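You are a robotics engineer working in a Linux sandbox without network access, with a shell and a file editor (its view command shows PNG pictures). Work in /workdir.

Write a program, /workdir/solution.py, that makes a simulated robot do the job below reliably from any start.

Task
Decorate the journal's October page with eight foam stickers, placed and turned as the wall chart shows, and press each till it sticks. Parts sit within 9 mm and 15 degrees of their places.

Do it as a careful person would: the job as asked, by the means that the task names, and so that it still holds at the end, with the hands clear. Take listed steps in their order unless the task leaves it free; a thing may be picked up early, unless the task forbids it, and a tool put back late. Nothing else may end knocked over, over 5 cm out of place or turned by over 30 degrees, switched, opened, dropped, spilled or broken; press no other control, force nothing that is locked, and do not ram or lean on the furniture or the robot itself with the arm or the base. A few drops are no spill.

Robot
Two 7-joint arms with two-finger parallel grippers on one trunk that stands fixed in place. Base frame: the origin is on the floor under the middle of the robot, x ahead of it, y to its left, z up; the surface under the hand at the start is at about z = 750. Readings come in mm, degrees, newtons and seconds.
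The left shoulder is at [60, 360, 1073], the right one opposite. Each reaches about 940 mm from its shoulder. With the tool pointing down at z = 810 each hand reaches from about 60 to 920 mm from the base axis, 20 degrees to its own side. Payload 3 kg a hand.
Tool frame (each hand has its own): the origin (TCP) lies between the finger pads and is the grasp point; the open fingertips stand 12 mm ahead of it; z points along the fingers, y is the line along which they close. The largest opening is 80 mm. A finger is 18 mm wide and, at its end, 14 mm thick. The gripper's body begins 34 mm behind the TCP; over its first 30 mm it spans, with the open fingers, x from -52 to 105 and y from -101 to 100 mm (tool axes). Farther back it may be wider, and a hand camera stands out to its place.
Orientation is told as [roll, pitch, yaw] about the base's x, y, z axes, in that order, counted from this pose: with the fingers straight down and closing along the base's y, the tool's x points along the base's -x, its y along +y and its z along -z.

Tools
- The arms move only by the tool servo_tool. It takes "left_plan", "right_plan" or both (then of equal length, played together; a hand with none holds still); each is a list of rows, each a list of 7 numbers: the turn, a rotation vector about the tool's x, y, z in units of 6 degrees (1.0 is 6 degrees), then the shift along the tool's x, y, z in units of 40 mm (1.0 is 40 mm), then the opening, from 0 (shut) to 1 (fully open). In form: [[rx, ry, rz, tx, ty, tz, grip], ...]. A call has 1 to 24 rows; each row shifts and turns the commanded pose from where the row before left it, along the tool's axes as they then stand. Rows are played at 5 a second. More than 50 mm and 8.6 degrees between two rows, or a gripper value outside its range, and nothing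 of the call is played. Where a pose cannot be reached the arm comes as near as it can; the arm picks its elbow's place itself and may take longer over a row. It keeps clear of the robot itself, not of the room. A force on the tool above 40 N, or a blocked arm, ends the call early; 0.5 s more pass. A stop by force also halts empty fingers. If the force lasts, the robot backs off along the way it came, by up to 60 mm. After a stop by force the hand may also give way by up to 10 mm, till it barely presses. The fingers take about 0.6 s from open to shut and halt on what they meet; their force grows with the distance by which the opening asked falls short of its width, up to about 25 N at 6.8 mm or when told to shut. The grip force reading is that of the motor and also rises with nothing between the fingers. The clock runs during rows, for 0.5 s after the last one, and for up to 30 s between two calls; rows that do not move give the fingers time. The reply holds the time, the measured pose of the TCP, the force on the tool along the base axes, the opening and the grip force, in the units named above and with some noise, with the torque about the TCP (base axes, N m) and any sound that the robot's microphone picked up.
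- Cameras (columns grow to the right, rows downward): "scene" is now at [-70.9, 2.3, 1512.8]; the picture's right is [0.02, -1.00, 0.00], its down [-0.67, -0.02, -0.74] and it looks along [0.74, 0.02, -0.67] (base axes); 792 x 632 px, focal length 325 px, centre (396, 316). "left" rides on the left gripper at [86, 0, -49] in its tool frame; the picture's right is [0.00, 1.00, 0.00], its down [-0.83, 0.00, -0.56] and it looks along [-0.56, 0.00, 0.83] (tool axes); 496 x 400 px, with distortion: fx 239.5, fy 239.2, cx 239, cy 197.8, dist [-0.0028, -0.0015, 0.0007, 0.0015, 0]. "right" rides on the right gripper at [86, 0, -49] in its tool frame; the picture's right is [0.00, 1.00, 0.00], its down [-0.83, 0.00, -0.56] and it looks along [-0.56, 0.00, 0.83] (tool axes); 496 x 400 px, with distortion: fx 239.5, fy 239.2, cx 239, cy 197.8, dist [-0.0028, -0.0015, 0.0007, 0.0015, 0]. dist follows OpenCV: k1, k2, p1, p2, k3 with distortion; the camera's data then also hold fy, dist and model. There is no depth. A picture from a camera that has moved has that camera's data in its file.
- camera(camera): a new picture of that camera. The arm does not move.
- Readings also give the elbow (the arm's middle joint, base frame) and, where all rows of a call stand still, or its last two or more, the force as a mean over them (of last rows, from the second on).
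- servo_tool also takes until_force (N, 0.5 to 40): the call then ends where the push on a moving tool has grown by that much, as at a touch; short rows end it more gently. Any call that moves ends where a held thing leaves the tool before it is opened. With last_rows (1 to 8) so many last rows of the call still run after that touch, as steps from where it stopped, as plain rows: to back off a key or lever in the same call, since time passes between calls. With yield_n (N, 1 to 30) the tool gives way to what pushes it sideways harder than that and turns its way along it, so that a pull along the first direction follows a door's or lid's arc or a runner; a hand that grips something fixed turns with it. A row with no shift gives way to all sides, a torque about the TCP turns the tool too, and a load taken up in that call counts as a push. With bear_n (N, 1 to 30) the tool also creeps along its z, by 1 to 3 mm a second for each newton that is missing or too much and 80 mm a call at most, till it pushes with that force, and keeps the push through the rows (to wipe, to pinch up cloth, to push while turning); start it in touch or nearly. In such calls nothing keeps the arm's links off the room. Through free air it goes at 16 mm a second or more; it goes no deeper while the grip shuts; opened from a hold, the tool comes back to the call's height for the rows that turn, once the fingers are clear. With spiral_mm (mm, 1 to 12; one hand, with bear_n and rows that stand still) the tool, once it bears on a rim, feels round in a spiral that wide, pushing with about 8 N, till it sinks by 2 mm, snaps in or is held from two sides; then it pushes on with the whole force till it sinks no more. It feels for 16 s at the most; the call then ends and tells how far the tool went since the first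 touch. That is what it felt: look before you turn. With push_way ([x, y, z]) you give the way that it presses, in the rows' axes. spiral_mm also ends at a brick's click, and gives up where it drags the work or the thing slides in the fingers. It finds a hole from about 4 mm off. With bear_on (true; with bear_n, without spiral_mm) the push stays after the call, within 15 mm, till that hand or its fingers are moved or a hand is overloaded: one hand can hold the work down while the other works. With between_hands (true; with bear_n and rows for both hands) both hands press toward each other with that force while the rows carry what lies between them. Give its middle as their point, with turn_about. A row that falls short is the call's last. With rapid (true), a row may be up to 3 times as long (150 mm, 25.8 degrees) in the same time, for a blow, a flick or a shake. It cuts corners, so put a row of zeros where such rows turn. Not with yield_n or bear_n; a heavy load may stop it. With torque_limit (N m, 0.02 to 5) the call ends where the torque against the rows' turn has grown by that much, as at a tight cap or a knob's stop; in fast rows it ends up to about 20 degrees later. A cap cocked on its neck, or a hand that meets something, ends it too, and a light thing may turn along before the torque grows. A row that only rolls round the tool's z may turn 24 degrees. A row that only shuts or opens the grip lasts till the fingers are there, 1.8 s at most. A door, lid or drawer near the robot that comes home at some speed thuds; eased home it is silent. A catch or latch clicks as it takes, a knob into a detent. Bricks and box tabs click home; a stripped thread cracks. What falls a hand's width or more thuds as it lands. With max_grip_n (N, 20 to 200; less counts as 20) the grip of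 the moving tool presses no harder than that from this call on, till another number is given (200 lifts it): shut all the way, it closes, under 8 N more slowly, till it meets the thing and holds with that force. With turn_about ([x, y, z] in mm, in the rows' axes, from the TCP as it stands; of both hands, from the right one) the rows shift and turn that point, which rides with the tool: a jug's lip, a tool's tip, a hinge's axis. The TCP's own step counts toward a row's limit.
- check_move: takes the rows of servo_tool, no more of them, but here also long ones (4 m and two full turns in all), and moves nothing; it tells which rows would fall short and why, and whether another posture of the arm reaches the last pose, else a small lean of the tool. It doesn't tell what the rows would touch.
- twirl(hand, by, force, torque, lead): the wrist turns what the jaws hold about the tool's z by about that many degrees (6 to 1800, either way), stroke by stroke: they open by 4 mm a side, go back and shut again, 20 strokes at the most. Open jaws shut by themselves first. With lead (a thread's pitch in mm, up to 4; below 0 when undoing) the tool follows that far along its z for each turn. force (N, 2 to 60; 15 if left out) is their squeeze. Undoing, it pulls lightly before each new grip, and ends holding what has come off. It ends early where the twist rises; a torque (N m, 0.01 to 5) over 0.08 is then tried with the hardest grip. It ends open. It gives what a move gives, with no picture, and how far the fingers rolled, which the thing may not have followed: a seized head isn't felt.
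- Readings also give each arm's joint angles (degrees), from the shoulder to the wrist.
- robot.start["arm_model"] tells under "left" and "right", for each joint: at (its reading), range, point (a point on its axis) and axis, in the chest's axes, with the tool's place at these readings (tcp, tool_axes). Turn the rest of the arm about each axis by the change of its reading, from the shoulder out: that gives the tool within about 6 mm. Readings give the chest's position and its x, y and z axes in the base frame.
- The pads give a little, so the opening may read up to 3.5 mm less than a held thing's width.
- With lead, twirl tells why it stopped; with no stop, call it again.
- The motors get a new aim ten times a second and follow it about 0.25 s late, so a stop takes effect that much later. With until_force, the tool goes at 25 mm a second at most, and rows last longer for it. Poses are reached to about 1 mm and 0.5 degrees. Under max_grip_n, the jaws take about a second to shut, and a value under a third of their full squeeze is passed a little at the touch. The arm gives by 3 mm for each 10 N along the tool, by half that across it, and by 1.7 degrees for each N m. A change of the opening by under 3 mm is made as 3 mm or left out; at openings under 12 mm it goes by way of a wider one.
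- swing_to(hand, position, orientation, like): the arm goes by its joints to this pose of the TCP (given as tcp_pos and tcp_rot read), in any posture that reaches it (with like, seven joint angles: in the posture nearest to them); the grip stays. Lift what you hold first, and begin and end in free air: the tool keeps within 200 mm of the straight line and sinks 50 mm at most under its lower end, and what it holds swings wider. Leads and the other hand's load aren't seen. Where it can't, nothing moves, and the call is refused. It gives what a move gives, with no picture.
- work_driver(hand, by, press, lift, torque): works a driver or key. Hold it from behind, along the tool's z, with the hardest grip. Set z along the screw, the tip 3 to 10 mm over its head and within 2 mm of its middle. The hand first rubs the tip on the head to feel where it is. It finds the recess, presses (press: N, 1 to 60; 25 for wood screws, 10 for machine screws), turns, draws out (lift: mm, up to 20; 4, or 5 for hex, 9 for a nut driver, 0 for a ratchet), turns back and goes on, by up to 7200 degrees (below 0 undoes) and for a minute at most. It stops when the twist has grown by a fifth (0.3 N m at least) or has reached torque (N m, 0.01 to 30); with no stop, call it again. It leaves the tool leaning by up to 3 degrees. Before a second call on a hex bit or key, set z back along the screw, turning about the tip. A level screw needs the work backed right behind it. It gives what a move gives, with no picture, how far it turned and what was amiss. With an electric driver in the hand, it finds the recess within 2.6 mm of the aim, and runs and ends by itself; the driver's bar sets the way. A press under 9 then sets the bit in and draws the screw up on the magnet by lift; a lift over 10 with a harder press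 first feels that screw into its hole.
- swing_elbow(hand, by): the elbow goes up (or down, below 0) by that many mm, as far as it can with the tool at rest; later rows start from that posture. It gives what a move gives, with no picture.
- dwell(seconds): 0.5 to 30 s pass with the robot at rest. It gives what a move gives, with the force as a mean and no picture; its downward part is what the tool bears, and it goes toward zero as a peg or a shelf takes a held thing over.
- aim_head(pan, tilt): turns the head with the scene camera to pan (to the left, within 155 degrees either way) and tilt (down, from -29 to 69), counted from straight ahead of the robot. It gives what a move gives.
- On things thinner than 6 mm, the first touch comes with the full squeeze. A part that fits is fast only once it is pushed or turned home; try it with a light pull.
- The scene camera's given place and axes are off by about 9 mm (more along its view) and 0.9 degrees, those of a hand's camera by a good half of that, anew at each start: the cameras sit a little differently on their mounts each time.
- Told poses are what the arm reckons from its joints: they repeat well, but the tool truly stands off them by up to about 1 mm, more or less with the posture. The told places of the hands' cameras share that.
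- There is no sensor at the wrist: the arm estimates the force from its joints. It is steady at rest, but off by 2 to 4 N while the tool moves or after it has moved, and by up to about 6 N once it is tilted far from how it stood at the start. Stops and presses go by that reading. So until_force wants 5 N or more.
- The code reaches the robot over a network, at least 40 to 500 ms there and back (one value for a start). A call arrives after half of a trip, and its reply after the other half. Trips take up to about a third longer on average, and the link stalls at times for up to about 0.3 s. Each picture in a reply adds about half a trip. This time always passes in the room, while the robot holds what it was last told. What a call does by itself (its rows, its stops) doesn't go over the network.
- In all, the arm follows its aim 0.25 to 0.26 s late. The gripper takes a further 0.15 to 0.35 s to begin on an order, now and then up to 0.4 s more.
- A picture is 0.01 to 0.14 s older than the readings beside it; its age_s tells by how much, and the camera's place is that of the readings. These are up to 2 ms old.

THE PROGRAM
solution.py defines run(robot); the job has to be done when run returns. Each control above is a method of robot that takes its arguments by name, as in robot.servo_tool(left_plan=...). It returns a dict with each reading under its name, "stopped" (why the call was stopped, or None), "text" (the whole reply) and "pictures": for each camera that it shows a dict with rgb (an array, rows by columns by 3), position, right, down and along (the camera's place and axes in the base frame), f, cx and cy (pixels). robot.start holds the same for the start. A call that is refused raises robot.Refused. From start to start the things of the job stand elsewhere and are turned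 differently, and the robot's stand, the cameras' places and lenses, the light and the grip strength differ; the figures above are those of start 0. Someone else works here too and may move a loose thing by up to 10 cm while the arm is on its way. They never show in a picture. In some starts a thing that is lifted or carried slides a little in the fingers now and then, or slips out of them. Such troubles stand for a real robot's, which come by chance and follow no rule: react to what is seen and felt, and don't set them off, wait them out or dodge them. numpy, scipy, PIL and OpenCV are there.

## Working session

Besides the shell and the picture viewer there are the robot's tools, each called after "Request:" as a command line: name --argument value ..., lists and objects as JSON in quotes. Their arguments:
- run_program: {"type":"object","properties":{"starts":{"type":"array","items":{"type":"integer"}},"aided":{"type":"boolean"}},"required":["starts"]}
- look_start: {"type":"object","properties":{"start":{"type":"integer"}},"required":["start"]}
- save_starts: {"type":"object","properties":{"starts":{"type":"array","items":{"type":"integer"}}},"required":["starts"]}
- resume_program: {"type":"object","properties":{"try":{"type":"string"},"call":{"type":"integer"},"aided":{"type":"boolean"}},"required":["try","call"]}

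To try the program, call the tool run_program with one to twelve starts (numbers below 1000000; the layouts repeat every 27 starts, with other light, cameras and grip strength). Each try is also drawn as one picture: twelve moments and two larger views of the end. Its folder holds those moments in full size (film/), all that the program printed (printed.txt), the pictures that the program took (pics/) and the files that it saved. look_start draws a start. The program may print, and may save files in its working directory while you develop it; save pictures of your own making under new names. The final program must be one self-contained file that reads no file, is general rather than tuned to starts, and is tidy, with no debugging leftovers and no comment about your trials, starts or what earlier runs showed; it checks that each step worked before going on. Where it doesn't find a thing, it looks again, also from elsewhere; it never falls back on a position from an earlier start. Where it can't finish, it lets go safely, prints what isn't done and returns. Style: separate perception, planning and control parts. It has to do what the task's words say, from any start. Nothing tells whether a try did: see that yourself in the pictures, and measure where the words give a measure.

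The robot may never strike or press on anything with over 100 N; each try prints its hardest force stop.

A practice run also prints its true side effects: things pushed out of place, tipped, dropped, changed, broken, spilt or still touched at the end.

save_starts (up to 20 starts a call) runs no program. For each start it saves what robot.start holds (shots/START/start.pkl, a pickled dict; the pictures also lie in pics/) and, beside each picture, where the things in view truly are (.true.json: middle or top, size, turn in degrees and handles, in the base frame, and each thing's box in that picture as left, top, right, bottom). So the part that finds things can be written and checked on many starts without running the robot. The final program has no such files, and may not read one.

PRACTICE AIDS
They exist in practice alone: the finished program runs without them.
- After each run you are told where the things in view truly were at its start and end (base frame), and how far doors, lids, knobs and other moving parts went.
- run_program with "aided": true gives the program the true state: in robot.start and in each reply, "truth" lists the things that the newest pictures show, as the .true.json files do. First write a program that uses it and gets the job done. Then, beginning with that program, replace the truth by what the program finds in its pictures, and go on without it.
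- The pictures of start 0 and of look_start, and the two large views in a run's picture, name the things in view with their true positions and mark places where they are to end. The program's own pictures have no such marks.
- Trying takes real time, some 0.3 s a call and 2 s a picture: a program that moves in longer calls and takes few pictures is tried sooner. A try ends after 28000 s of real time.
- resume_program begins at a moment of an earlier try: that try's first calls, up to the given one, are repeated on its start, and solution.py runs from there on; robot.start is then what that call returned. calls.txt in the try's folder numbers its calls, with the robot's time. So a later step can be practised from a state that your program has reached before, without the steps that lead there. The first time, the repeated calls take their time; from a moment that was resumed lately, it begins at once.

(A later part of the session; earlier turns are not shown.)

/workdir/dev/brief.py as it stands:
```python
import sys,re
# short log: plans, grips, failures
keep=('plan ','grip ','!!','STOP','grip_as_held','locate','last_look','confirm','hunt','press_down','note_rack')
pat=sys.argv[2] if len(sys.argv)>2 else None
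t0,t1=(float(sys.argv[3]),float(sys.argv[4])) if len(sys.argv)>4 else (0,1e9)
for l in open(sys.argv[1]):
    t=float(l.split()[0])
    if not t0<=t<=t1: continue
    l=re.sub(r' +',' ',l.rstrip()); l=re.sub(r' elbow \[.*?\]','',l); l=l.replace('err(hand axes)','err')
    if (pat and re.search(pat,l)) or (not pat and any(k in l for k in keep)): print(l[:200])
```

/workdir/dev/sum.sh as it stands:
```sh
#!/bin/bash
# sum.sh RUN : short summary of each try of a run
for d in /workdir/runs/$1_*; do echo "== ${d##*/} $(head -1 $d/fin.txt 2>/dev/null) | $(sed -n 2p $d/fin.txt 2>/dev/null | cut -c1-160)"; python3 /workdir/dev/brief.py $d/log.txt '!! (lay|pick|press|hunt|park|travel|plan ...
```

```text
truly, at the start (base frame, mm): foam ice cream sticker middle [817.0, -30.0, 780.0], turned -93.0 degrees; foam donut sticker middle [692.0, 32.0, 780.0], turned -93.0 degrees; foam ice lolly sticker middle [752.0, 29.0, 780.0], turned -93.0 degrees; foam macaron sticker middle [820.0, 26.0, 780.0], turned -93.0 degrees; foam cupcake sticker middle [686.0, -79.0, 780.0], turned -93.0 degrees; foam cheesecake sticker middle [749.0, -27.0, 780.0], turned -93.0 degrees; foam chocolate cake sticker middle [746.0, -83.0, 780.0], turned -93.0 degrees; foam strawberry sticker middle [689.0, -24.0, 780.0], turned -93.0 degrees; magenta gel pen cap middle [658.0, 153.0, 885.0], turned 67.0 degrees; pink highlighter cap middle [675.0, 185.0, 866.0], turned 77.0 degrees; grey fineliner cap middle [704.0, 197.0, 879.0], turned 170.0 degrees; black fineliner cap middle [669.0, 129.0, 879.0], turned 64.0 degrees; thermal printer design dial middle [629.0, -202.0, 807.0], turned to -0.0 degrees (shut -45.0, open 45.0); october page middle [605.0, 279.0, 757.0], turned to -0.0 degrees (shut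 0.0, open 178.0); thermal printer power switch middle [625.0, -249.0, 805.0], slid to 0.0 (shut 0.0, open 10.0); print key middle [627.0, -230.0, 802.0], slid to -0.0 (shut 0.0, open 2.0)
truly, at the end (base frame, mm): foam ice cream sticker middle [680.0, 318.0, 759.0], turned -80.0 degrees; foam donut sticker middle [689.0, 273.0, 759.0], turned -87.0 degrees; foam ice lolly sticker middle [681.0, 231.0, 759.0], turned -112.0 degrees; foam macaron sticker middle [613.0, 229.0, 759.0], turned -90.0 degrees; foam cupcake sticker middle [530.0, 324.0, 759.0], turned -69.0 degrees; foam cheesecake sticker middle [523.0, 281.0, 759.0], turned -88.0 degrees; foam chocolate cake sticker middle [533.0, 233.0, 759.0], turned -114.0 degrees; foam strawberry sticker middle [577.0, 328.0, 759.0], turned -92.0 degrees; cheesecake sticker middle [557.0, 568.0, 762.0], turned -94.0 degrees; cupcake sticker middle [558.0, 598.0, 762.0], turned -94.0 degrees; donut sticker middle [606.0, 591.0, 759.0], turned -94.0 degrees; macaron sticker middle [563.0, 529.0, 761.0], turned -91.0 degrees; sticker book cover middle [570.0, 545.0, 757.0], turned to -0.0 degrees (shut 0.0, open 175.0); ice cream sticker middle [617.0, 536.0, 758.0], turned -94.0 degrees; sticker pack middle [633.0, 559.0, 757.0], turned -94.0 degrees; sticker book middle [570.0, 545.0, 753.0], turned -93.0 degrees
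truly, parts that move: thermal printer design dial turns from -45 (shut) to 45 (open) degrees: -0 at the start, -0 to -0 on the way, -0 at the end; october page turns from 0 (shut) to 178 (open) degrees: -0 at the start, -0 to -0 on the way, -0 at the end; thermal printer power switch slides from 0 (shut) to 10 (open) mm: 0 at the start, 0 to 0 on the way, 0 at the end; print key slides from 0 (shut) to 2 (open) mm: -0 at the start, -0 to -0 on the way, -0 at the end; sticker sheet fold turns from 0 (shut) to 70 (open) degrees: 0 at the start, 0 to 0 on the way, 0 at the end; thermal printer lid turns from 0 (shut) to 105 (open) degrees: -0 at the start, -0 to -0 on the way, -0 at the end; sticker pack end flap turns from 0 (shut) to 178 (open) degrees: -0 at the start, -0 to -0 on the way, -0 at the end; sticker sheet fold turns from 0 (shut) to 70 (open) degrees: 0 at the start, 0 to 0 on the way, 0 at the end
Done: the sticker for 28 mm from the page's left and 30 mm from its top, off by 0.5 mm and 0 degrees.
Done: the sticker for 77 mm from the page's left and 24 mm from its top, off by 0.9 mm and 3 degrees.
Done: the sticker for 120 mm from the page's left and 33 mm from its top, off by 0.6 mm and 2 degrees.
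Done: the sticker for 119 mm from the page's left and 99 mm from its top, off by 1.9 mm and 1 degrees.
Done: the sticker for 19 mm from the page's left and 136 mm from its top, off by 1.6 mm and 3 degrees.
Done: the sticker for 23 mm from the page's left and 183 mm from its top, off by 0.9 mm and 0 degrees.
Done: the sticker for 68 mm from the page's left and 185 mm from its top, off by 3.8 mm and 1 degrees.
Done: the sticker for 117 mm from the page's left and 180 mm from its top, off by 0.5 mm and 4 degrees.

start 4009: the program ran to its end; ended at 1033 s after 479 calls; force stops 0; side effects: none; picture: runs/035_start4009/film.png
truly, at the start (base frame, mm): foam ice cream sticker middle [817.0, -88.0, 780.0], turned -87.0 degrees; foam donut sticker middle [686.0, -39.0, 780.0], turned -87.0 degrees; foam ice lolly sticker middle [746.0, -36.0, 780.0], turned -87.0 degrees; foam macaron sticker middle [814.0, -32.0, 780.0], turned -87.0 degrees; foam cupcake sticker middle [692.0, -151.0, 780.0], turned -87.0 degrees; foam cheesecake sticker middle [749.0, -92.0, 780.0], turned -87.0 degrees; foam chocolate cake sticker middle [752.0, -148.0, 780.0], turned -87.0 degrees; foam strawberry sticker middle [689.0, -95.0, 780.0], turned -87.0 degrees; grey fineliner cap middle [704.0, 147.0, 879.0], turned 170.0 degrees; pink highlighter cap middle [675.0, 135.0, 866.0], turned 77.0 degrees; magenta gel pen cap middle [658.0, 103.0, 885.0], turned 67.0 degrees; mint highlighter cap middle [728.0, 125.0, 866.0], turned 119.0 degrees; thermal printer power switch middle [625.0, -299.0, 805.0], slid to 0.0 (shut 0.0, open 10.0); thermal printer design dial middle [629.0, -252.0, 807.0], turned to -0.0 degrees (shut -45.0, open 45.0); print key middle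 [627.0, -280.0, 802.0], slid to -0.0 (shut 0.0, open 2.0); black fineliner cap middle [669.0, 79.0, 879.0], turned 64.0 degrees
truly, at the end (base frame, mm): foam ice cream sticker middle [679.0, 270.0, 759.0], turned -79.0 degrees; foam donut sticker middle [691.0, 224.0, 759.0], turned -92.0 degrees; foam ice lolly sticker middle [682.0, 183.0, 759.0], turned -113.0 degrees; foam macaron sticker middle [616.0, 182.0, 759.0], turned -92.0 degrees; foam cupcake sticker middle [530.0, 274.0, 759.0], turned -69.0 degrees; foam cheesecake sticker middle [528.0, 231.0, 759.0], turned -88.0 degrees; foam chocolate cake sticker middle [531.0, 185.0, 759.0], turned -112.0 degrees; foam strawberry sticker middle [578.0, 280.0, 759.0], turned -90.0 degrees; cupcake sticker middle [558.0, 548.0, 762.0], turned -94.0 degrees; donut sticker middle [606.0, 541.0, 759.0], turned -94.0 degrees; cheesecake sticker middle [557.0, 518.0, 762.0], turned -94.0 degrees; chocolate cake sticker middle [646.0, 540.0, 757.0], turned -94.0 degrees; washi tape roll middle [535.0, 618.0, 757.0], turned -20.0 degrees; sticker pack middle [633.0, 509.0, 757.0], turned -94.0 degrees; sticker book cover middle [570.0, 495.0, 757.0], turned to -0.0 degrees (shut 0.0, open 175.0); macaron sticker middle [563.0, 479.0, 761.0], turned -91.0 degrees
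truly, parts that move: thermal printer power switch slides from 0 (shut) to 10 (open) mm: 0 at the start, 0 to 0 on the way, 0 at the end; thermal printer design dial turns from -45 (shut) to 45 (open) degrees: -0 at the start, -0 to -0 on the way, -0 at the end; print key slides from 0 (shut) to 2 (open) mm: -0 at the start, -0 to -0 on the way, -0 at the end; sticker sheet fold turns from 0 (shut) to 70 (open) degrees: 0 at the start, 0 to 0 on the way, 0 at the end; sticker pack end flap turns from 0 (shut) to 178 (open) degrees: -0 at the start, -0 to -0 on the way, -0 at the end; sticker sheet fold turns from 0 (shut) to 70 (open) degrees: 0 at the start, 0 to 0 on the way, 0 at the end; sticker sheet fold turns from 0 (shut) to 70 (open) degrees: -0 at the start, -0 to -0 on the way, -0 at the end; thermal printer lid turns from 0 (shut) to 105 (open) degrees: -0 at the start, -0 to -0 on the way, -0 at the end
Done: the sticker for 28 mm from the page's left and 30 mm from its top, off by 0.7 mm and 1 degrees.
Done: the sticker for 77 mm from the page's left and 24 mm from its top, off by 2.2 mm and 2 degrees.
Done: the sticker for 120 mm from the page's left and 33 mm from its top, off by 0.7 mm and 4 degrees.
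Done: the sticker for 119 mm from the page's left and 99 mm from its top, off by 0.9 mm and 2 degrees.
Done: the sticker for 19 mm from the page's left and 135 mm from its top, off by 0.1 mm and 0 degrees.
Done: the sticker for 23 mm from the page's left and 183 mm from its top, off by 1.3 mm and 0 degrees.
Done: the sticker for 68 mm from the page's left and 185 mm from its top, off by 1.9 mm and 1 degrees.
Done: the sticker for 117 mm from the page's left and 180 mm from its top, off by 2.7 mm and 3 degrees.

start 4010: the program ran to its end; ended at 871 s after 444 calls; force stops 0; side effects: none; picture: runs/035_start4010/film.png
truly, at the start (base frame, mm): foam ice cream sticker middle [851.0, 14.0, 780.0], turned -89.0 degrees; foam donut sticker middle [721.0, 67.0, 780.0], turned -89.0 degrees; foam ice lolly sticker middle [781.0, 68.0, 780.0], turned -89.0 degrees; foam macaron sticker middle [849.0, 69.0, 780.0], turned -89.0 degrees; foam cupcake sticker middle [724.0, -45.0, 780.0], turned -89.0 degrees; foam cheesecake sticker middle [783.0, 12.0, 780.0], turned -89.0 degrees; foam chocolate cake sticker middle [784.0, -44.0, 780.0], turned -89.0 degrees; foam strawberry sticker middle [723.0, 11.0, 780.0], turned -89.0 degrees; magenta gel pen cap middle [658.0, 203.0, 885.0], turned 67.0 degrees; black fineliner cap middle [669.0, 179.0, 879.0], turned 64.0 degrees; pink highlighter cap middle [675.0, 235.0, 866.0], turned 77.0 degrees; grey fineliner cap middle [704.0, 247.0, 879.0], turned 170.0 degrees; blue fineliner cap middle [693.0, 168.0, 879.0], turned 82.0 degrees; thermal printer power switch middle [625.0, -199.0, 805.0], slid to 0.0 (shut 0.0, open 10.0); magenta gel pen middle [668.0, 204.0, 827.0], turned 67.0 degrees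; print key middle [627.0, -180.0, 802.0], slid to -0.0 (shut 0.0, open 2.0)
truly, at the end (base frame, mm): foam ice cream sticker middle [679.0, 370.0, 759.0], turned -80.0 degrees; foam donut sticker middle [690.0, 325.0, 759.0], turned -85.0 degrees; foam ice lolly sticker middle [680.0, 281.0, 759.0], turned -112.0 degrees; foam macaron sticker middle [614.0, 280.0, 759.0], turned -88.0 degrees; foam cupcake sticker middle [529.0, 375.0, 759.0], turned -70.0 degrees; foam cheesecake sticker middle [525.0, 330.0, 759.0], turned -91.0 degrees; foam chocolate cake sticker middle [532.0, 283.0, 759.0], turned -109.0 degrees; foam strawberry sticker middle [576.0, 380.0, 759.0], turned -89.0 degrees; macaron sticker middle [563.0, 579.0, 761.0], turned -91.0 degrees; sticker sheet fold middle [572.0, 613.0, 761.0], turned to 0.0 degrees (shut 0.0, open 70.0); cheesecake sticker middle [557.0, 618.0, 762.0], turned -94.0 degrees; sticker book cover middle [570.0, 595.0, 757.0], turned to -0.0 degrees (shut 0.0, open 175.0); ice cream sticker middle [617.0, 586.0, 758.0], turned -94.0 degrees; tracker page fold middle [606.0, 522.0, 758.0], turned to 0.9 degrees (shut 0.0, open 60.0); clear sticker sheet middle [618.0, 610.0, 758.0], turned -94.0 degrees; sticker book middle [570.0, 595.0, 753.0], turned -94.0 degrees
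truly, parts that move: thermal printer power switch slides from 0 (shut) to 10 (open) mm: 0 at the start, 0 to 0 on the way, 0 at the end; print key slides from 0 (shut) to 2 (open) mm: -0 at the start, -0 to -0 on the way, -0 at the end; sticker sheet fold turns from 0 (shut) to 70 (open) degrees: 0 at the start, 0 to 0 on the way, 0 at the end; sticker pack end flap turns from 0 (shut) to 178 (open) degrees: -0 at the start, -0 to -0 on the way, -0 at the end; sticker book cover turns from 0 (shut) to 175 (open) degrees: -0 at the start, -0 to -0 on the way, -0 at the end; sticker sheet fold turns from 0 (shut) to 70 (open) degrees: -0 at the start, -0 to -0 on the way, -0 at the end; tracker page fold turns from 0 (shut) to 60 (open) degrees: 0.9 at the start, 0 to 0.9 on the way, 0.9 at the end; thermal printer design dial turns from -45 (shut) to 45 (open) degrees: -0 at the start, -0 to -0 on the way, -0 at the end
Done: the sticker for 28 mm from the page's left and 30 mm from its top, off by 1.5 mm and 0 degrees.
Done: the sticker for 77 mm from the page's left and 24 mm from its top, off by 2.9 mm and 5 degrees.
Done: the sticker for 120 mm from the page's left and 33 mm from its top, off by 0.7 mm and 3 degrees.
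Done: the sticker for 119 mm from the page's left and 99 mm from its top, off by 0.6 mm and 1 degrees.
Done: the sticker for 19 mm from the page's left and 136 mm from its top, off by 0.4 mm and 0 degrees.
Done: the sticker for 23 mm from the page's left and 183 mm from its top, off by 0.6 mm and 0 degrees.
Done: the sticker for 68 mm from the page's left and 185 mm from its top, off by 1.4 mm and 4 degrees.
Done: the sticker for 117 mm from the page's left and 180 mm from its top, off by 0.3 mm and 1 degrees.

start 4011: the program ran to its end; ended at 923 s after 470 calls; force stops 0; side effects: none; picture: runs/035_start4011/film.png
truly, at the start (base frame, mm): foam ice cream sticker middle [854.0, -70.0, 780.0], turned -84.0 degrees; foam donut sticker middle [720.0, -28.0, 780.0], turned -84.0 degrees; foam ice lolly sticker middle [780.0, -21.0, 780.0], turned -84.0 degrees; foam macaron sticker middle [847.0, -14.0, 780.0], turned -84.0 degrees; foam cupcake sticker middle [732.0, -139.0, 780.0], turned -84.0 degrees; foam cheesecake sticker middle [786.0, -77.0, 780.0], turned -84.0 degrees; foam chocolate cake sticker middle [791.0, -133.0, 780.0], turned -84.0 degrees; foam strawberry sticker middle [726.0, -83.0, 780.0], turned -84.0 degrees; grey fineliner cap middle [704.0, 147.0, 879.0], turned 170.0 degrees; pink highlighter cap middle [675.0, 135.0, 866.0], turned 77.0 degrees; magenta gel pen cap middle [658.0, 103.0, 885.0], turned 67.0 degrees; black fineliner cap middle [669.0, 79.0, 879.0], turned 64.0 degrees; mint highlighter cap middle [728.0, 125.0, 866.0], turned 119.0 degrees; thermal printer design dial middle [629.0, -252.0, 807.0], turned to -0.0 degrees (shut -45.0, open 45.0); blue fineliner cap middle [693.0, 68.0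, 879.0], turned 82.0 degrees; tracker page fold middle [606.0, 317.0, 764.0], turned to 0.0 degrees (shut 0.0, open 60.0)
truly, at the end (base frame, mm): foam ice cream sticker middle [677.0, 266.0, 759.0], turned -80.0 degrees; foam donut sticker middle [689.0, 224.0, 759.0], turned -89.0 degrees; foam ice lolly sticker middle [680.0, 180.0, 759.0], turned -111.0 degrees; foam macaron sticker middle [613.0, 181.0, 759.0], turned -90.0 degrees; foam cupcake sticker middle [531.0, 276.0, 759.0], turned -69.0 degrees; foam cheesecake sticker middle [524.0, 232.0, 759.0], turned -91.0 degrees; foam chocolate cake sticker middle [532.0, 185.0, 759.0], turned -111.0 degrees; foam strawberry sticker middle [576.0, 279.0, 759.0], turned -90.0 degrees; cupcake sticker middle [558.0, 548.0, 762.0], turned -94.0 degrees; donut sticker middle [606.0, 541.0, 759.0], turned -94.0 degrees; cheesecake sticker middle [557.0, 518.0, 762.0], turned -94.0 degrees; chocolate cake sticker middle [646.0, 540.0, 757.0], turned -94.0 degrees; washi tape roll middle [535.0, 618.0, 757.0], turned -20.0 degrees; sticker pack middle [633.0, 509.0, 757.0], turned -94.0 degrees; sticker book cover middle [570.0, 495.0, 757.0], turned to -0.0 degrees (shut 0.0, open 175.0); macaron sticker middle [563.0, 479.0, 761.0], turned -91.0 degrees
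truly, parts that move: thermal printer design dial turns from -45 (shut) to 45 (open) degrees: -0 at the start, -0 to -0 on the way, -0 at the end; tracker page fold turns from 0 (shut) to 60 (open) degrees: 0 at the start, 0 to 0.9 on the way, 0.2 at the end; sticker sheet fold turns from 0 (shut) to 70 (open) degrees: 0 at the start, 0 to 0 on the way, 0 at the end; sticker pack end flap turns from 0 (shut) to 178 (open) degrees: -0 at the start, -0 to -0 on the way, -0 at the end; sticker sheet fold turns from 0 (shut) to 70 (open) degrees: -0 at the start, -0 to -0 on the way, -0 at the end; thermal printer power switch slides from 0 (shut) to 10 (open) mm: 0 at the start, 0 to 0 on the way, 0 at the end; sticker sheet fold turns from 0 (shut) to 70 (open) degrees: 0 at the start, 0 to 0 on the way, 0 at the end; october page turns from 0 (shut) to 178 (open) degrees: -0 at the start, -0 to -0 on the way, -0 at the end
Done: the sticker for 28 mm from the page's left and 30 mm from its top, off by 3.9 mm and 0 degrees.
Done: the sticker for 77 mm from the page's left and 24 mm from its top, off by 1.7 mm and 0 degrees.
Done: the sticker for 120 mm from the page's left and 33 mm from its top, off by 2.5 mm and 1 degrees.
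Done: the sticker for 119 mm from the page's left and 99 mm from its top, off by 0.5 mm and 0 degrees.
Done: the sticker for 19 mm from the page's left and 136 mm from its top, off by 1.6 mm and 0 degrees.
Done: the sticker for 23 mm from the page's left and 183 mm from its top, off by 1.4 mm and 0 degrees.
Done: the sticker for 68 mm from the page's left and 186 mm from its top, off by 3.3 mm and 4 degrees.
Done: the sticker for 117 mm from the page's left and 180 mm from its top, off by 0.7 mm and 1 degrees.
```

```bash
cd /workdir; dev/sum.sh 035 120 8; python3 dev/brief.py runs/035_start4002/log.txt "confirm|locate ice c|plan|!!|grip |feel_down|hunt|last_look" 0 260 | cut -c1-210
```

```text
== 035_start4000  | 
 210.2 c112 hunt donut
 243.2 c129 !! lay Failure it slipped out of the fingers
 252.0 c134 hunt donut
 324.3 c162 hunt donut
 372.5 c188 hunt donut
 451.1 c227 hunt ice lolly
 670.0 c324 !! pick Failure the fingers didn't get hold of it
 680.3 c329 hunt macaron
== 035_start4001  | 
== 035_start4002  | 
 91.6 c53 !! lay Failure it slipped out of the fingers
 104.1 c59 hunt ice cream
 913.1 c465 hunt chocolate cake
 952.3 c498 hunt chocolate cake
 993.3 c532 hunt chocolate cake
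== 035_start4003  | 
 477.5 c208 !! pick Failure the fingers didn't get hold of it
 496.0 c216 hunt macaron
1016.1 c473 hunt cheesecake
== 035_start4004  | 
== 035_start4005  | 
 366.3 c173 !! lay Failure it slipped out of the fingers
 375.5 c178 hunt ice lolly
 468.3 c222 !! lay Failure the right arm was stopped: stopped in row 4 (right hand): the held thing left the tool; the c
 478.5 c227 hunt macaron
== 035_start4006  | 
 882.0 c431 hunt cheesecake
== 035_start4007  | 
 524.4 c246 !! lay Failure the right arm was stopped: stopped in row 19 (right hand): the held thing left the tool; the 
 533.0 c251 hunt strawberry
 559.6 c268 !! pick Failure a finger came down on something
 568.6 c273 hunt strawberry
== 035_start4008  | 
 672.9 c294 !! pick Failure the fingers didn't get hold of it
 685.0 c299 hunt cheesecake
 716.7 c316 !! pick Failure the fingers didn't get hold of it
 726.2 c321 hunt cheesecake
1061.3 c481 hunt cheesecake
== 035_start4009  | 
== 035_start4010  | 
== 035_start4011  | 
 71.0 c45 locate ice cream -> (853.2 -62.5 782.0 -2.4) off [375.22 2.16] TRUE (853.7 -63.7 782.0 -3.0) tilt 0 err [ 1. -0.7] 1
 71.0 c45 plan [5.80 [[4.22 right <x-2.8 y-12.1 yaw60 t-20 d7.5 o52.6 w49.6 c1.6>] (531.1 200.1 761.0 -0.2)]]
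 80.0 c48 last_look right ice cream [7.00 12.00] -> (852.6 -64.5 782.0 -2.4) TRUE (853.7 -63.7 782.0 -3.0) tilt 0 err [-1.2 0.5] 1
 85.5 c50 feel_down [849.3 -76.5 785.9 57.6 -20. ] 11.00 -> False right pose [849.9 -75.9 784.7 57.6 -20.2] F [ 0.9 -1.1 -2.3] open 61.6 asked 61.6 sq 0.0 z1072
 89.5 c52 grip 49.57 6.00 -> True right pose [850.1 -76.1 785.1 57.6 -20.2] F [ 1. -1.2 -3.2] open 44.5 asked 43.6 sq 8.4 z1072
 91.6 c53 !! lay Failure it slipped out of the fingers
 91.6 c53 !! transfer Failure it slipped out of the fingers
 104.1 c59 hunt ice cream
 115.9 c68 confirm tint (873.0 -59.8 768.9 2.3 lean -6 44) -> [(873.5 -59.3 764.9 2.3 lean -6 43) [View View]]
 115.9 c68 locate ice cream -> (873.5 -59.3 768.2 2.3 lean -6 43) off [382.32 2.52] TRUE (873.5 -61.5 769.0 1.0) tilt 44 err [ 0.6 -2.1] 1
 115.9 c68 plan [60.06 [[58.08 right <x1.6 y-0.5 yaw186 t32 d0.0 o48.0 w40.9 c8.1>] (531.1 200.1 761.0 -0.2)]]
 115.9 c68 !! transfer Impasse no grip on it is within reach and clear of other things
 121.3 c71 plan [3.33 [[1.76 right <x-0.4 y-0.1 yaw108 t0 d5.0 o31.9 w28.9 c-0.9>] (539.1 208.1 761.0 -0.2)]]
 130.1 c74 last_look right donut [7.00 12.00] -> (716.6 -26.7 782.0 8.1) TRUE (715.6 -26.8 782.0 7.0) tilt 0 err [-0.4 -1. ] 1
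 134.7 c76 feel_down [716.2 -26.9 786. 116.1 0. ] 11.00 -> False right pose [716.1 -26.5 785.7 116.1 0.2] F [-0.7 -0.8 0.2] open 41.0 asked 40.9 sq 0.1 z1165
 138.4 c78 grip 28.92 6.00 -> True right pose [715.9 -26.4 785.6 116.1 0.2] F [-0.5 -0.8 -0.2] open 23.8 asked 22.9 sq 4.4 z1165
 156.5 c86 feel_down [539.5 212.4 769. 108.6 0. ] 4.00 4.50 -> True right pose [539.6 212.1 768.2 108.3 -0.2] F [ 0.2 -1.6 -0.1] open 23.8 asked 22.9 sq 4.3 z1143
 169.7 c93 plan [1.66 [[1.66 left <x-0.4 y-0.1 yaw288 t0 d0.0 o28.9 w28.9 c1.0>] None]]
 184.0 c98 last_look left donut [7.00 12.00] -> (538.2 211.6 761.0 -3.9) TRUE (539.6 212.3 761.0 -3.0) tilt 0 err [ 0.3 -1.5] -1
 188.3 c100 feel_down [537.8 211.4 769. -75.9 0. ] 4.00 4.50 -> True left pose [538.6 211.1 769.8 -76.1 0.1] F [-0.8 -0.2 1. ] open 37.1 asked 37.9 sq 0.0 z1293
 190.9 c101 grip 28.92 4.50 -> True left pose [538.6 211.2 769.8 -76.1 0.1] F [-1.1 -0.1 -0.6] open 25.4 asked 24.4 sq 2.6 z1293
 201.7 c108 feel_down [686.1 221.8 769. -69. 0. ] 4.00 4.50 -> True left pose [686.1 221.7 769.8 -69.1 0. ] F [-0.8 -0.7 0.5] open 25.4 asked 24.4 sq 2.6 z1223
 220.9 c118 plan [8.78 [[0.44 right <x-0.2 y-3.2 yaw60 t-8 d5.0 o35.4 w32.4 c-0.7>] (539.8 209.1 761.0 0.1)]]
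 241.2 c125 last_look right ice lolly [7.00 12.00] -> (776.6 -22.4 782.0 26.7) TRUE (775.5 -21.9 782.0 27.0) tilt 0 err [-0.4 -1.1] -0
 246.3 c127 feel_down [777.9 -25.4 785.3 86.7 -8. ] 11.00 -> False right pose [777.2 -25.2 785.5 86.9 -7.9] F [ 0.2 -2.1 -0.4] open 44.5 asked 44.4 sq 0.0 z1117
 250.8 c129 grip 32.38 6.00 -> True right pose [777.2 -25.3 785.6 86.9 -7.9] F [ 0.2 -2. -0.5] open 28.1 asked 26.4 sq 9.0 z1117
```

```bash
cd /workdir && python3 dev/brief.py runs/035_start4002/log.txt "locate ice cr|plan .(inf|[0-9][0-9])|!!|hunt|confirm" 120 1100 | cut -c1-210; python3 dev/brief.py runs/035_start4007/log.txt "confirm|locate|plan|!!|grip |feel_down|hunt|last_look" 505 620 | cut -c1-210; cat dev/picks.py | head -30
```

```text
 327.2 c165 plan [10.74 [[10.74 left <x-1.9 y1.3 yaw294 t-25 d0.0 o28.6 w27.8 c5.0>] None]]
 371.4 c187 plan [10.84 [[10.84 right <x-11.7 y0.0 yaw0 t-25 d2.5 o27.2 w22.3 c6.3>] None]]
 720.9 c341 locate ice cream -> (877.8 -59.4 764.1 2.1 lean -6 40) off [385.63 1.97] TRUE (877.5 -60.5 768.0 1.0) tilt 40 err [ 0.1 -1.1] 1
 720.9 c341 plan [inf [[inf left <x-4.5 y0.1 yaw0 t0 d0.0 o45.3 w40.7 c1.9>] None]]
 720.9 c341 !! transfer Impasse no grip on it is within reach and clear of other things
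 724.3 c344 locate ice cream -> (877.5 -59.5 764.1 2.1 lean -6 40) off [385.53 2.04] TRUE (877.5 -60.5 768.0 1.0) tilt 40 err [ 0.3 -1. ] 1
 724.3 c344 plan [inf [[inf left <x-4.5 y0.1 yaw0 t0 d0.0 o45.3 w40.7 c1.9>] None]]
 724.3 c344 !! transfer Impasse no grip on it is within reach and clear of other things
 887.0 c443 locate ice cream -> (876.4 -60.0 765.5 2.2 lean -5 40) off [385.40 1.89] TRUE (877.5 -60.5 768.0 1.0) tilt 40 err [1.2 0.1] 1
 887.0 c443 plan [inf [[inf left <x-4.5 y0.1 yaw0 t0 d0.0 o45.2 w40.7 c1.9>] None]]
 887.0 c443 !! transfer Impasse no grip on it is within reach and clear of other things
 890.5 c446 locate ice cream -> (876.3 -60.1 765.5 2.0 lean -5 40) off [385.44 1.73] TRUE (877.5 -60.5 768.0 1.0) tilt 40 err [1.2 0.2] 1
 890.5 c446 plan [inf [[inf left <x-4.5 y0.1 yaw0 t0 d0.0 o45.2 w40.7 c1.9>] None]]
 890.5 c446 !! transfer Impasse no grip on it is within reach and clear of other things
 893.9 c449 locate ice cream -> (876.4 -60.1 765.5 2.1 lean -5 40) off [385.45 1.83] TRUE (877.5 -60.5 768.0 1.0) tilt 40 err [1.2 0.2] 1
 893.9 c449 plan [inf [[inf left <x-4.5 y0.1 yaw0 t0 d0.0 o45.2 w40.7 c1.9>] None]]
 893.9 c449 !! transfer Impasse no grip on it is within reach and clear of other things
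 913.1 c465 hunt chocolate cake
 920.8 c474 confirm tint (529.1 184.0 754.0 0.0) -> [(529.3 183.6 761.0 -0.2) [View View]]
 926.3 c476 locate ice cream -> (876.6 -59.9 765.5 2.2 lean -5 40) off [386.58 1.94] TRUE (877.5 -60.5 768.0 1.0) tilt 40 err [ 1. -0.1] 1
 926.3 c476 plan [inf [[inf left <x-4.5 y0.1 yaw0 t0 d0.0 o45.2 w40.7 c1.9>] None]]
 926.3 c476 !! transfer Impasse no grip on it is within reach and clear of other things
 929.7 c479 locate ice cream -> (876.7 -59.9 765.5 2.1 lean -5 40) off [386.53 1.83] TRUE (877.5 -60.5 768.0 1.0) tilt 40 err [ 1. -0.2] 1
 929.7 c479 plan [inf [[inf left <x-4.5 y0.1 yaw0 t0 d0.0 o45.2 w40.7 c1.9>] None]]
 929.7 c479 !! transfer Impasse no grip on it is within reach and clear of other things
 933.2 c482 locate ice cream -> (876.5 -60.1 765.5 2.1 lean -5 40) off [386.65 1.81] TRUE (877.5 -60.5 768.0 1.0) tilt 40 err [1.1 0.1] 1
 933.2 c482 plan [inf [[inf left <x-4.5 y0.1 yaw0 t0 d0.0 o45.2 w40.7 c1.9>] None]]
 933.2 c482 !! transfer Impasse no grip on it is within reach and clear of other things
 952.3 c498 hunt chocolate cake
 960.1 c507 confirm tint (529.1 183.8 754.0 -0.0) -> [(529.4 183.4 761.0 -0.2) [View View]]
 967.0 c510 locate ice cream -> (876.4 -60.1 765.5 2.1 lean -5 40) off [386.42 1.81] TRUE (877.5 -60.5 768.0 1.0) tilt 40 err [1.1 0.2] 1
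 967.0 c510 plan [inf [[inf left <x-4.5 y0.1 yaw0 t0 d0.0 o45.2 w40.7 c1.9>] None]]
 967.0 c510 !! transfer Impasse no grip on it is within reach and clear of other things
 970.5 c513 locate ice cream -> (876.4 -60.0 765.5 2.0 lean -5 40) off [386.30 1.76] TRUE (877.5 -60.5 768.0 1.0) tilt 40 err [1.2 0.1] 1
 970.5 c513 plan [inf [[inf left <x-4.5 y0.1 yaw0 t0 d0.0 o45.2 w40.7 c1.9>] None]]
 970.5 c513 !! transfer Impasse no grip on it is within reach and clear of other things
 974.0 c516 locate ice cream -> (876.4 -60.0 765.5 2.0 lean -5 40) off [386.30 1.78] TRUE (877.5 -60.5 768.0 1.0) tilt 40 err [1.2 0.1] 1
 974.0 c516 plan [inf [[inf left <x-4.5 y0.1 yaw0 t0 d0.0 o45.2 w40.7 c1.9>] None]]
 974.0 c516 !! transfer Impasse no grip on it is within reach and clear of other things
 993.3 c532 hunt chocolate cake
1001.3 c541 confirm tint (529.1 183.8 754.0 0.1) -> [(529.4 183.4 761.0 -0.2) [View View]]
 510.4 c241 last_look right strawberry [7.00 12.00] -> (703.8 -115.7 782.0 -10.7) TRUE (704.0 -114.4 782.0 -11.0) tilt 0 err [-1.3 -0.1] 0
 515.2 c243 feel_down [ 703.8 -115.6 785.3 73.3 -8. ] 11.00 -> False right pose [ 704.3 -115. 786.3 73. -8. ] F [-1. -1.1 4. ] open 45.0 asked 43.8 sq 0.0 z1234
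 518.0 c244 grip 31.63 6.00 -> True right pose [ 704.5 -115. 786.7 73. -8. ] F [-1. -1. 4.4] open 26.0 asked 25.6 sq 3.5 z1235
 524.4 c246 !! lay Failure the right arm was stopped: stopped in row 19 (right hand): the held thing left the tool; the commanded pose is now the measured one
 524.4 c246 !! transfer Failure the right arm was stopped: stopped in row 19 (right hand): the held thing left the tool; the commanded pose is now the measured one
 533.0 c251 hunt strawberry
 540.4 c260 confirm tint (483.7 46.4 754.0 13.1) -> [(483.5 46.5 751.0 14.8 lean -7 6) [View View]]
 540.4 c260 locate strawberry -> (483.5 46.5 751.0 14.8) off [204.87 15.07] TRUE (483.2 45.7 754.0 14.0) tilt 0 err [ 0.9 -0.1] 1
 540.4 c260 plan [1.98 [[1.98 right <x-0.0 y0.0 yaw84 t-8 d0.0 o31.7 w31.7 c2.0>] None]]
 547.9 c263 last_look right strawberry [7.00 12.00] -> (482.8 47.9 751.0 13.7) TRUE (483.2 45.7 754.0 14.0) tilt 0 err [2.3 0.1] -0
 559.6 c268 feel_down [482.7 47.9 760.1 97.7 -8. ] 28.00 4.50 -> True right pose [482.8 48.3 762.6 97.9 -8.1] F [-0.4 0.1 2.4] open 40.9 asked 40.7 sq 0.0 z1275
 559.6 c268 !! pick Failure a finger came down on something
 559.6 c268 !! transfer Failure a finger came down on something
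 568.6 c273 hunt strawberry
 575.9 c282 confirm tint (483.7 46.5 754.0 13.1) -> [(483.3 46.7 751.5 15.6 lean -9 5) [View View]]
 575.9 c282 locate strawberry -> (483.3 46.7 754.0 15.6) off [204.86 15.94] TRUE (483.2 45.7 754.0 14.0) tilt 0 err [ 1. -0.2] 2
 575.9 c282 plan [2.84 [[2.84 right <x-0.1 y-1.5 yaw96 t-8 d0.0 o31.4 w31.3 c2.8>] None]]
 583.0 c285 last_look right strawberry [7.00 12.00] -> (483.1 45.2 754.0 13.6) TRUE (483.2 45.7 754.0 14.0) tilt 0 err [-0.4 0.2] -0
 592.4 c288 feel_down [483.4 43.7 763.1 109.6 -8. ] 28.00 4.50 -> True right pose [483.5 44.6 762.6 109.8 -8.2] F [ 2.7 -0.5 2.4] open 40.9 asked 40.4 sq 0.1 z1273
 597.8 c291 grip 31.33 4.50 -> True right pose [483.5 44.7 762.7 109.8 -8.2] F [ 2.5 -0.4 2.5] open 23.9 asked 23.6 sq 1.5 z1273
 610.1 c298 feel_down [572.9 236.1 770.1 115.5 -8. ] 4.00 4.50 -> True right pose [572.8 235.9 769.2 115.4 -7.9] F [-1.7 -0.7 2.5] open 23.9 asked 23.6 sq 2.1 z1114
import sys,re,glob,json
from collections import defaultdict
R=defaultdict(list)
for run in sys.argv[1:]:
  for d in sorted(glob.glob('/workdir/runs/%s_*'%run)):
    cur=None
    for l in open(d+'/log.txt'):
        if m:=re.search(r'locate ([a-z ]+) -> \((\S+) (\S+) (\S+) \S+( lean)?',l): z=float(m[4]); lean=bool(m[5])
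        if m:=re.search(r' pick (left|right) ([a-z ]+) <.* yaw(\S+) t(\S+) d(\S+)',l):
            where='lean' if lean else 'rail' if 781<z<783 else 'page' if abs(z-761)<0.1 else 'table' if z<756 else 'floor' if z<770 else 'top'
            cur=R[where,'deep' if float(m[5]) else 'flat',abs(int(m[4]))]; cur.append('.'); info=(d[-4:],m[2][:6],l.split()[0],m[1][0],m[3],m[4],m[5])
        if cur and '!! pick' in l:
            cur[-1]='L' if 'been seen' in l else 'D' if 'came down' in l else 'N' if 'get hold' in l else 'X'
            if where=='rail': print('rail fail',cur[-1],info)
        elif cur and '!! transfer' in l and 'slipped' in l or cur and '!! transfer' in l and 'left the tool' in l: cur[-1]='s'
for k in sorted(R): print(k,''.join(R[k]))
```

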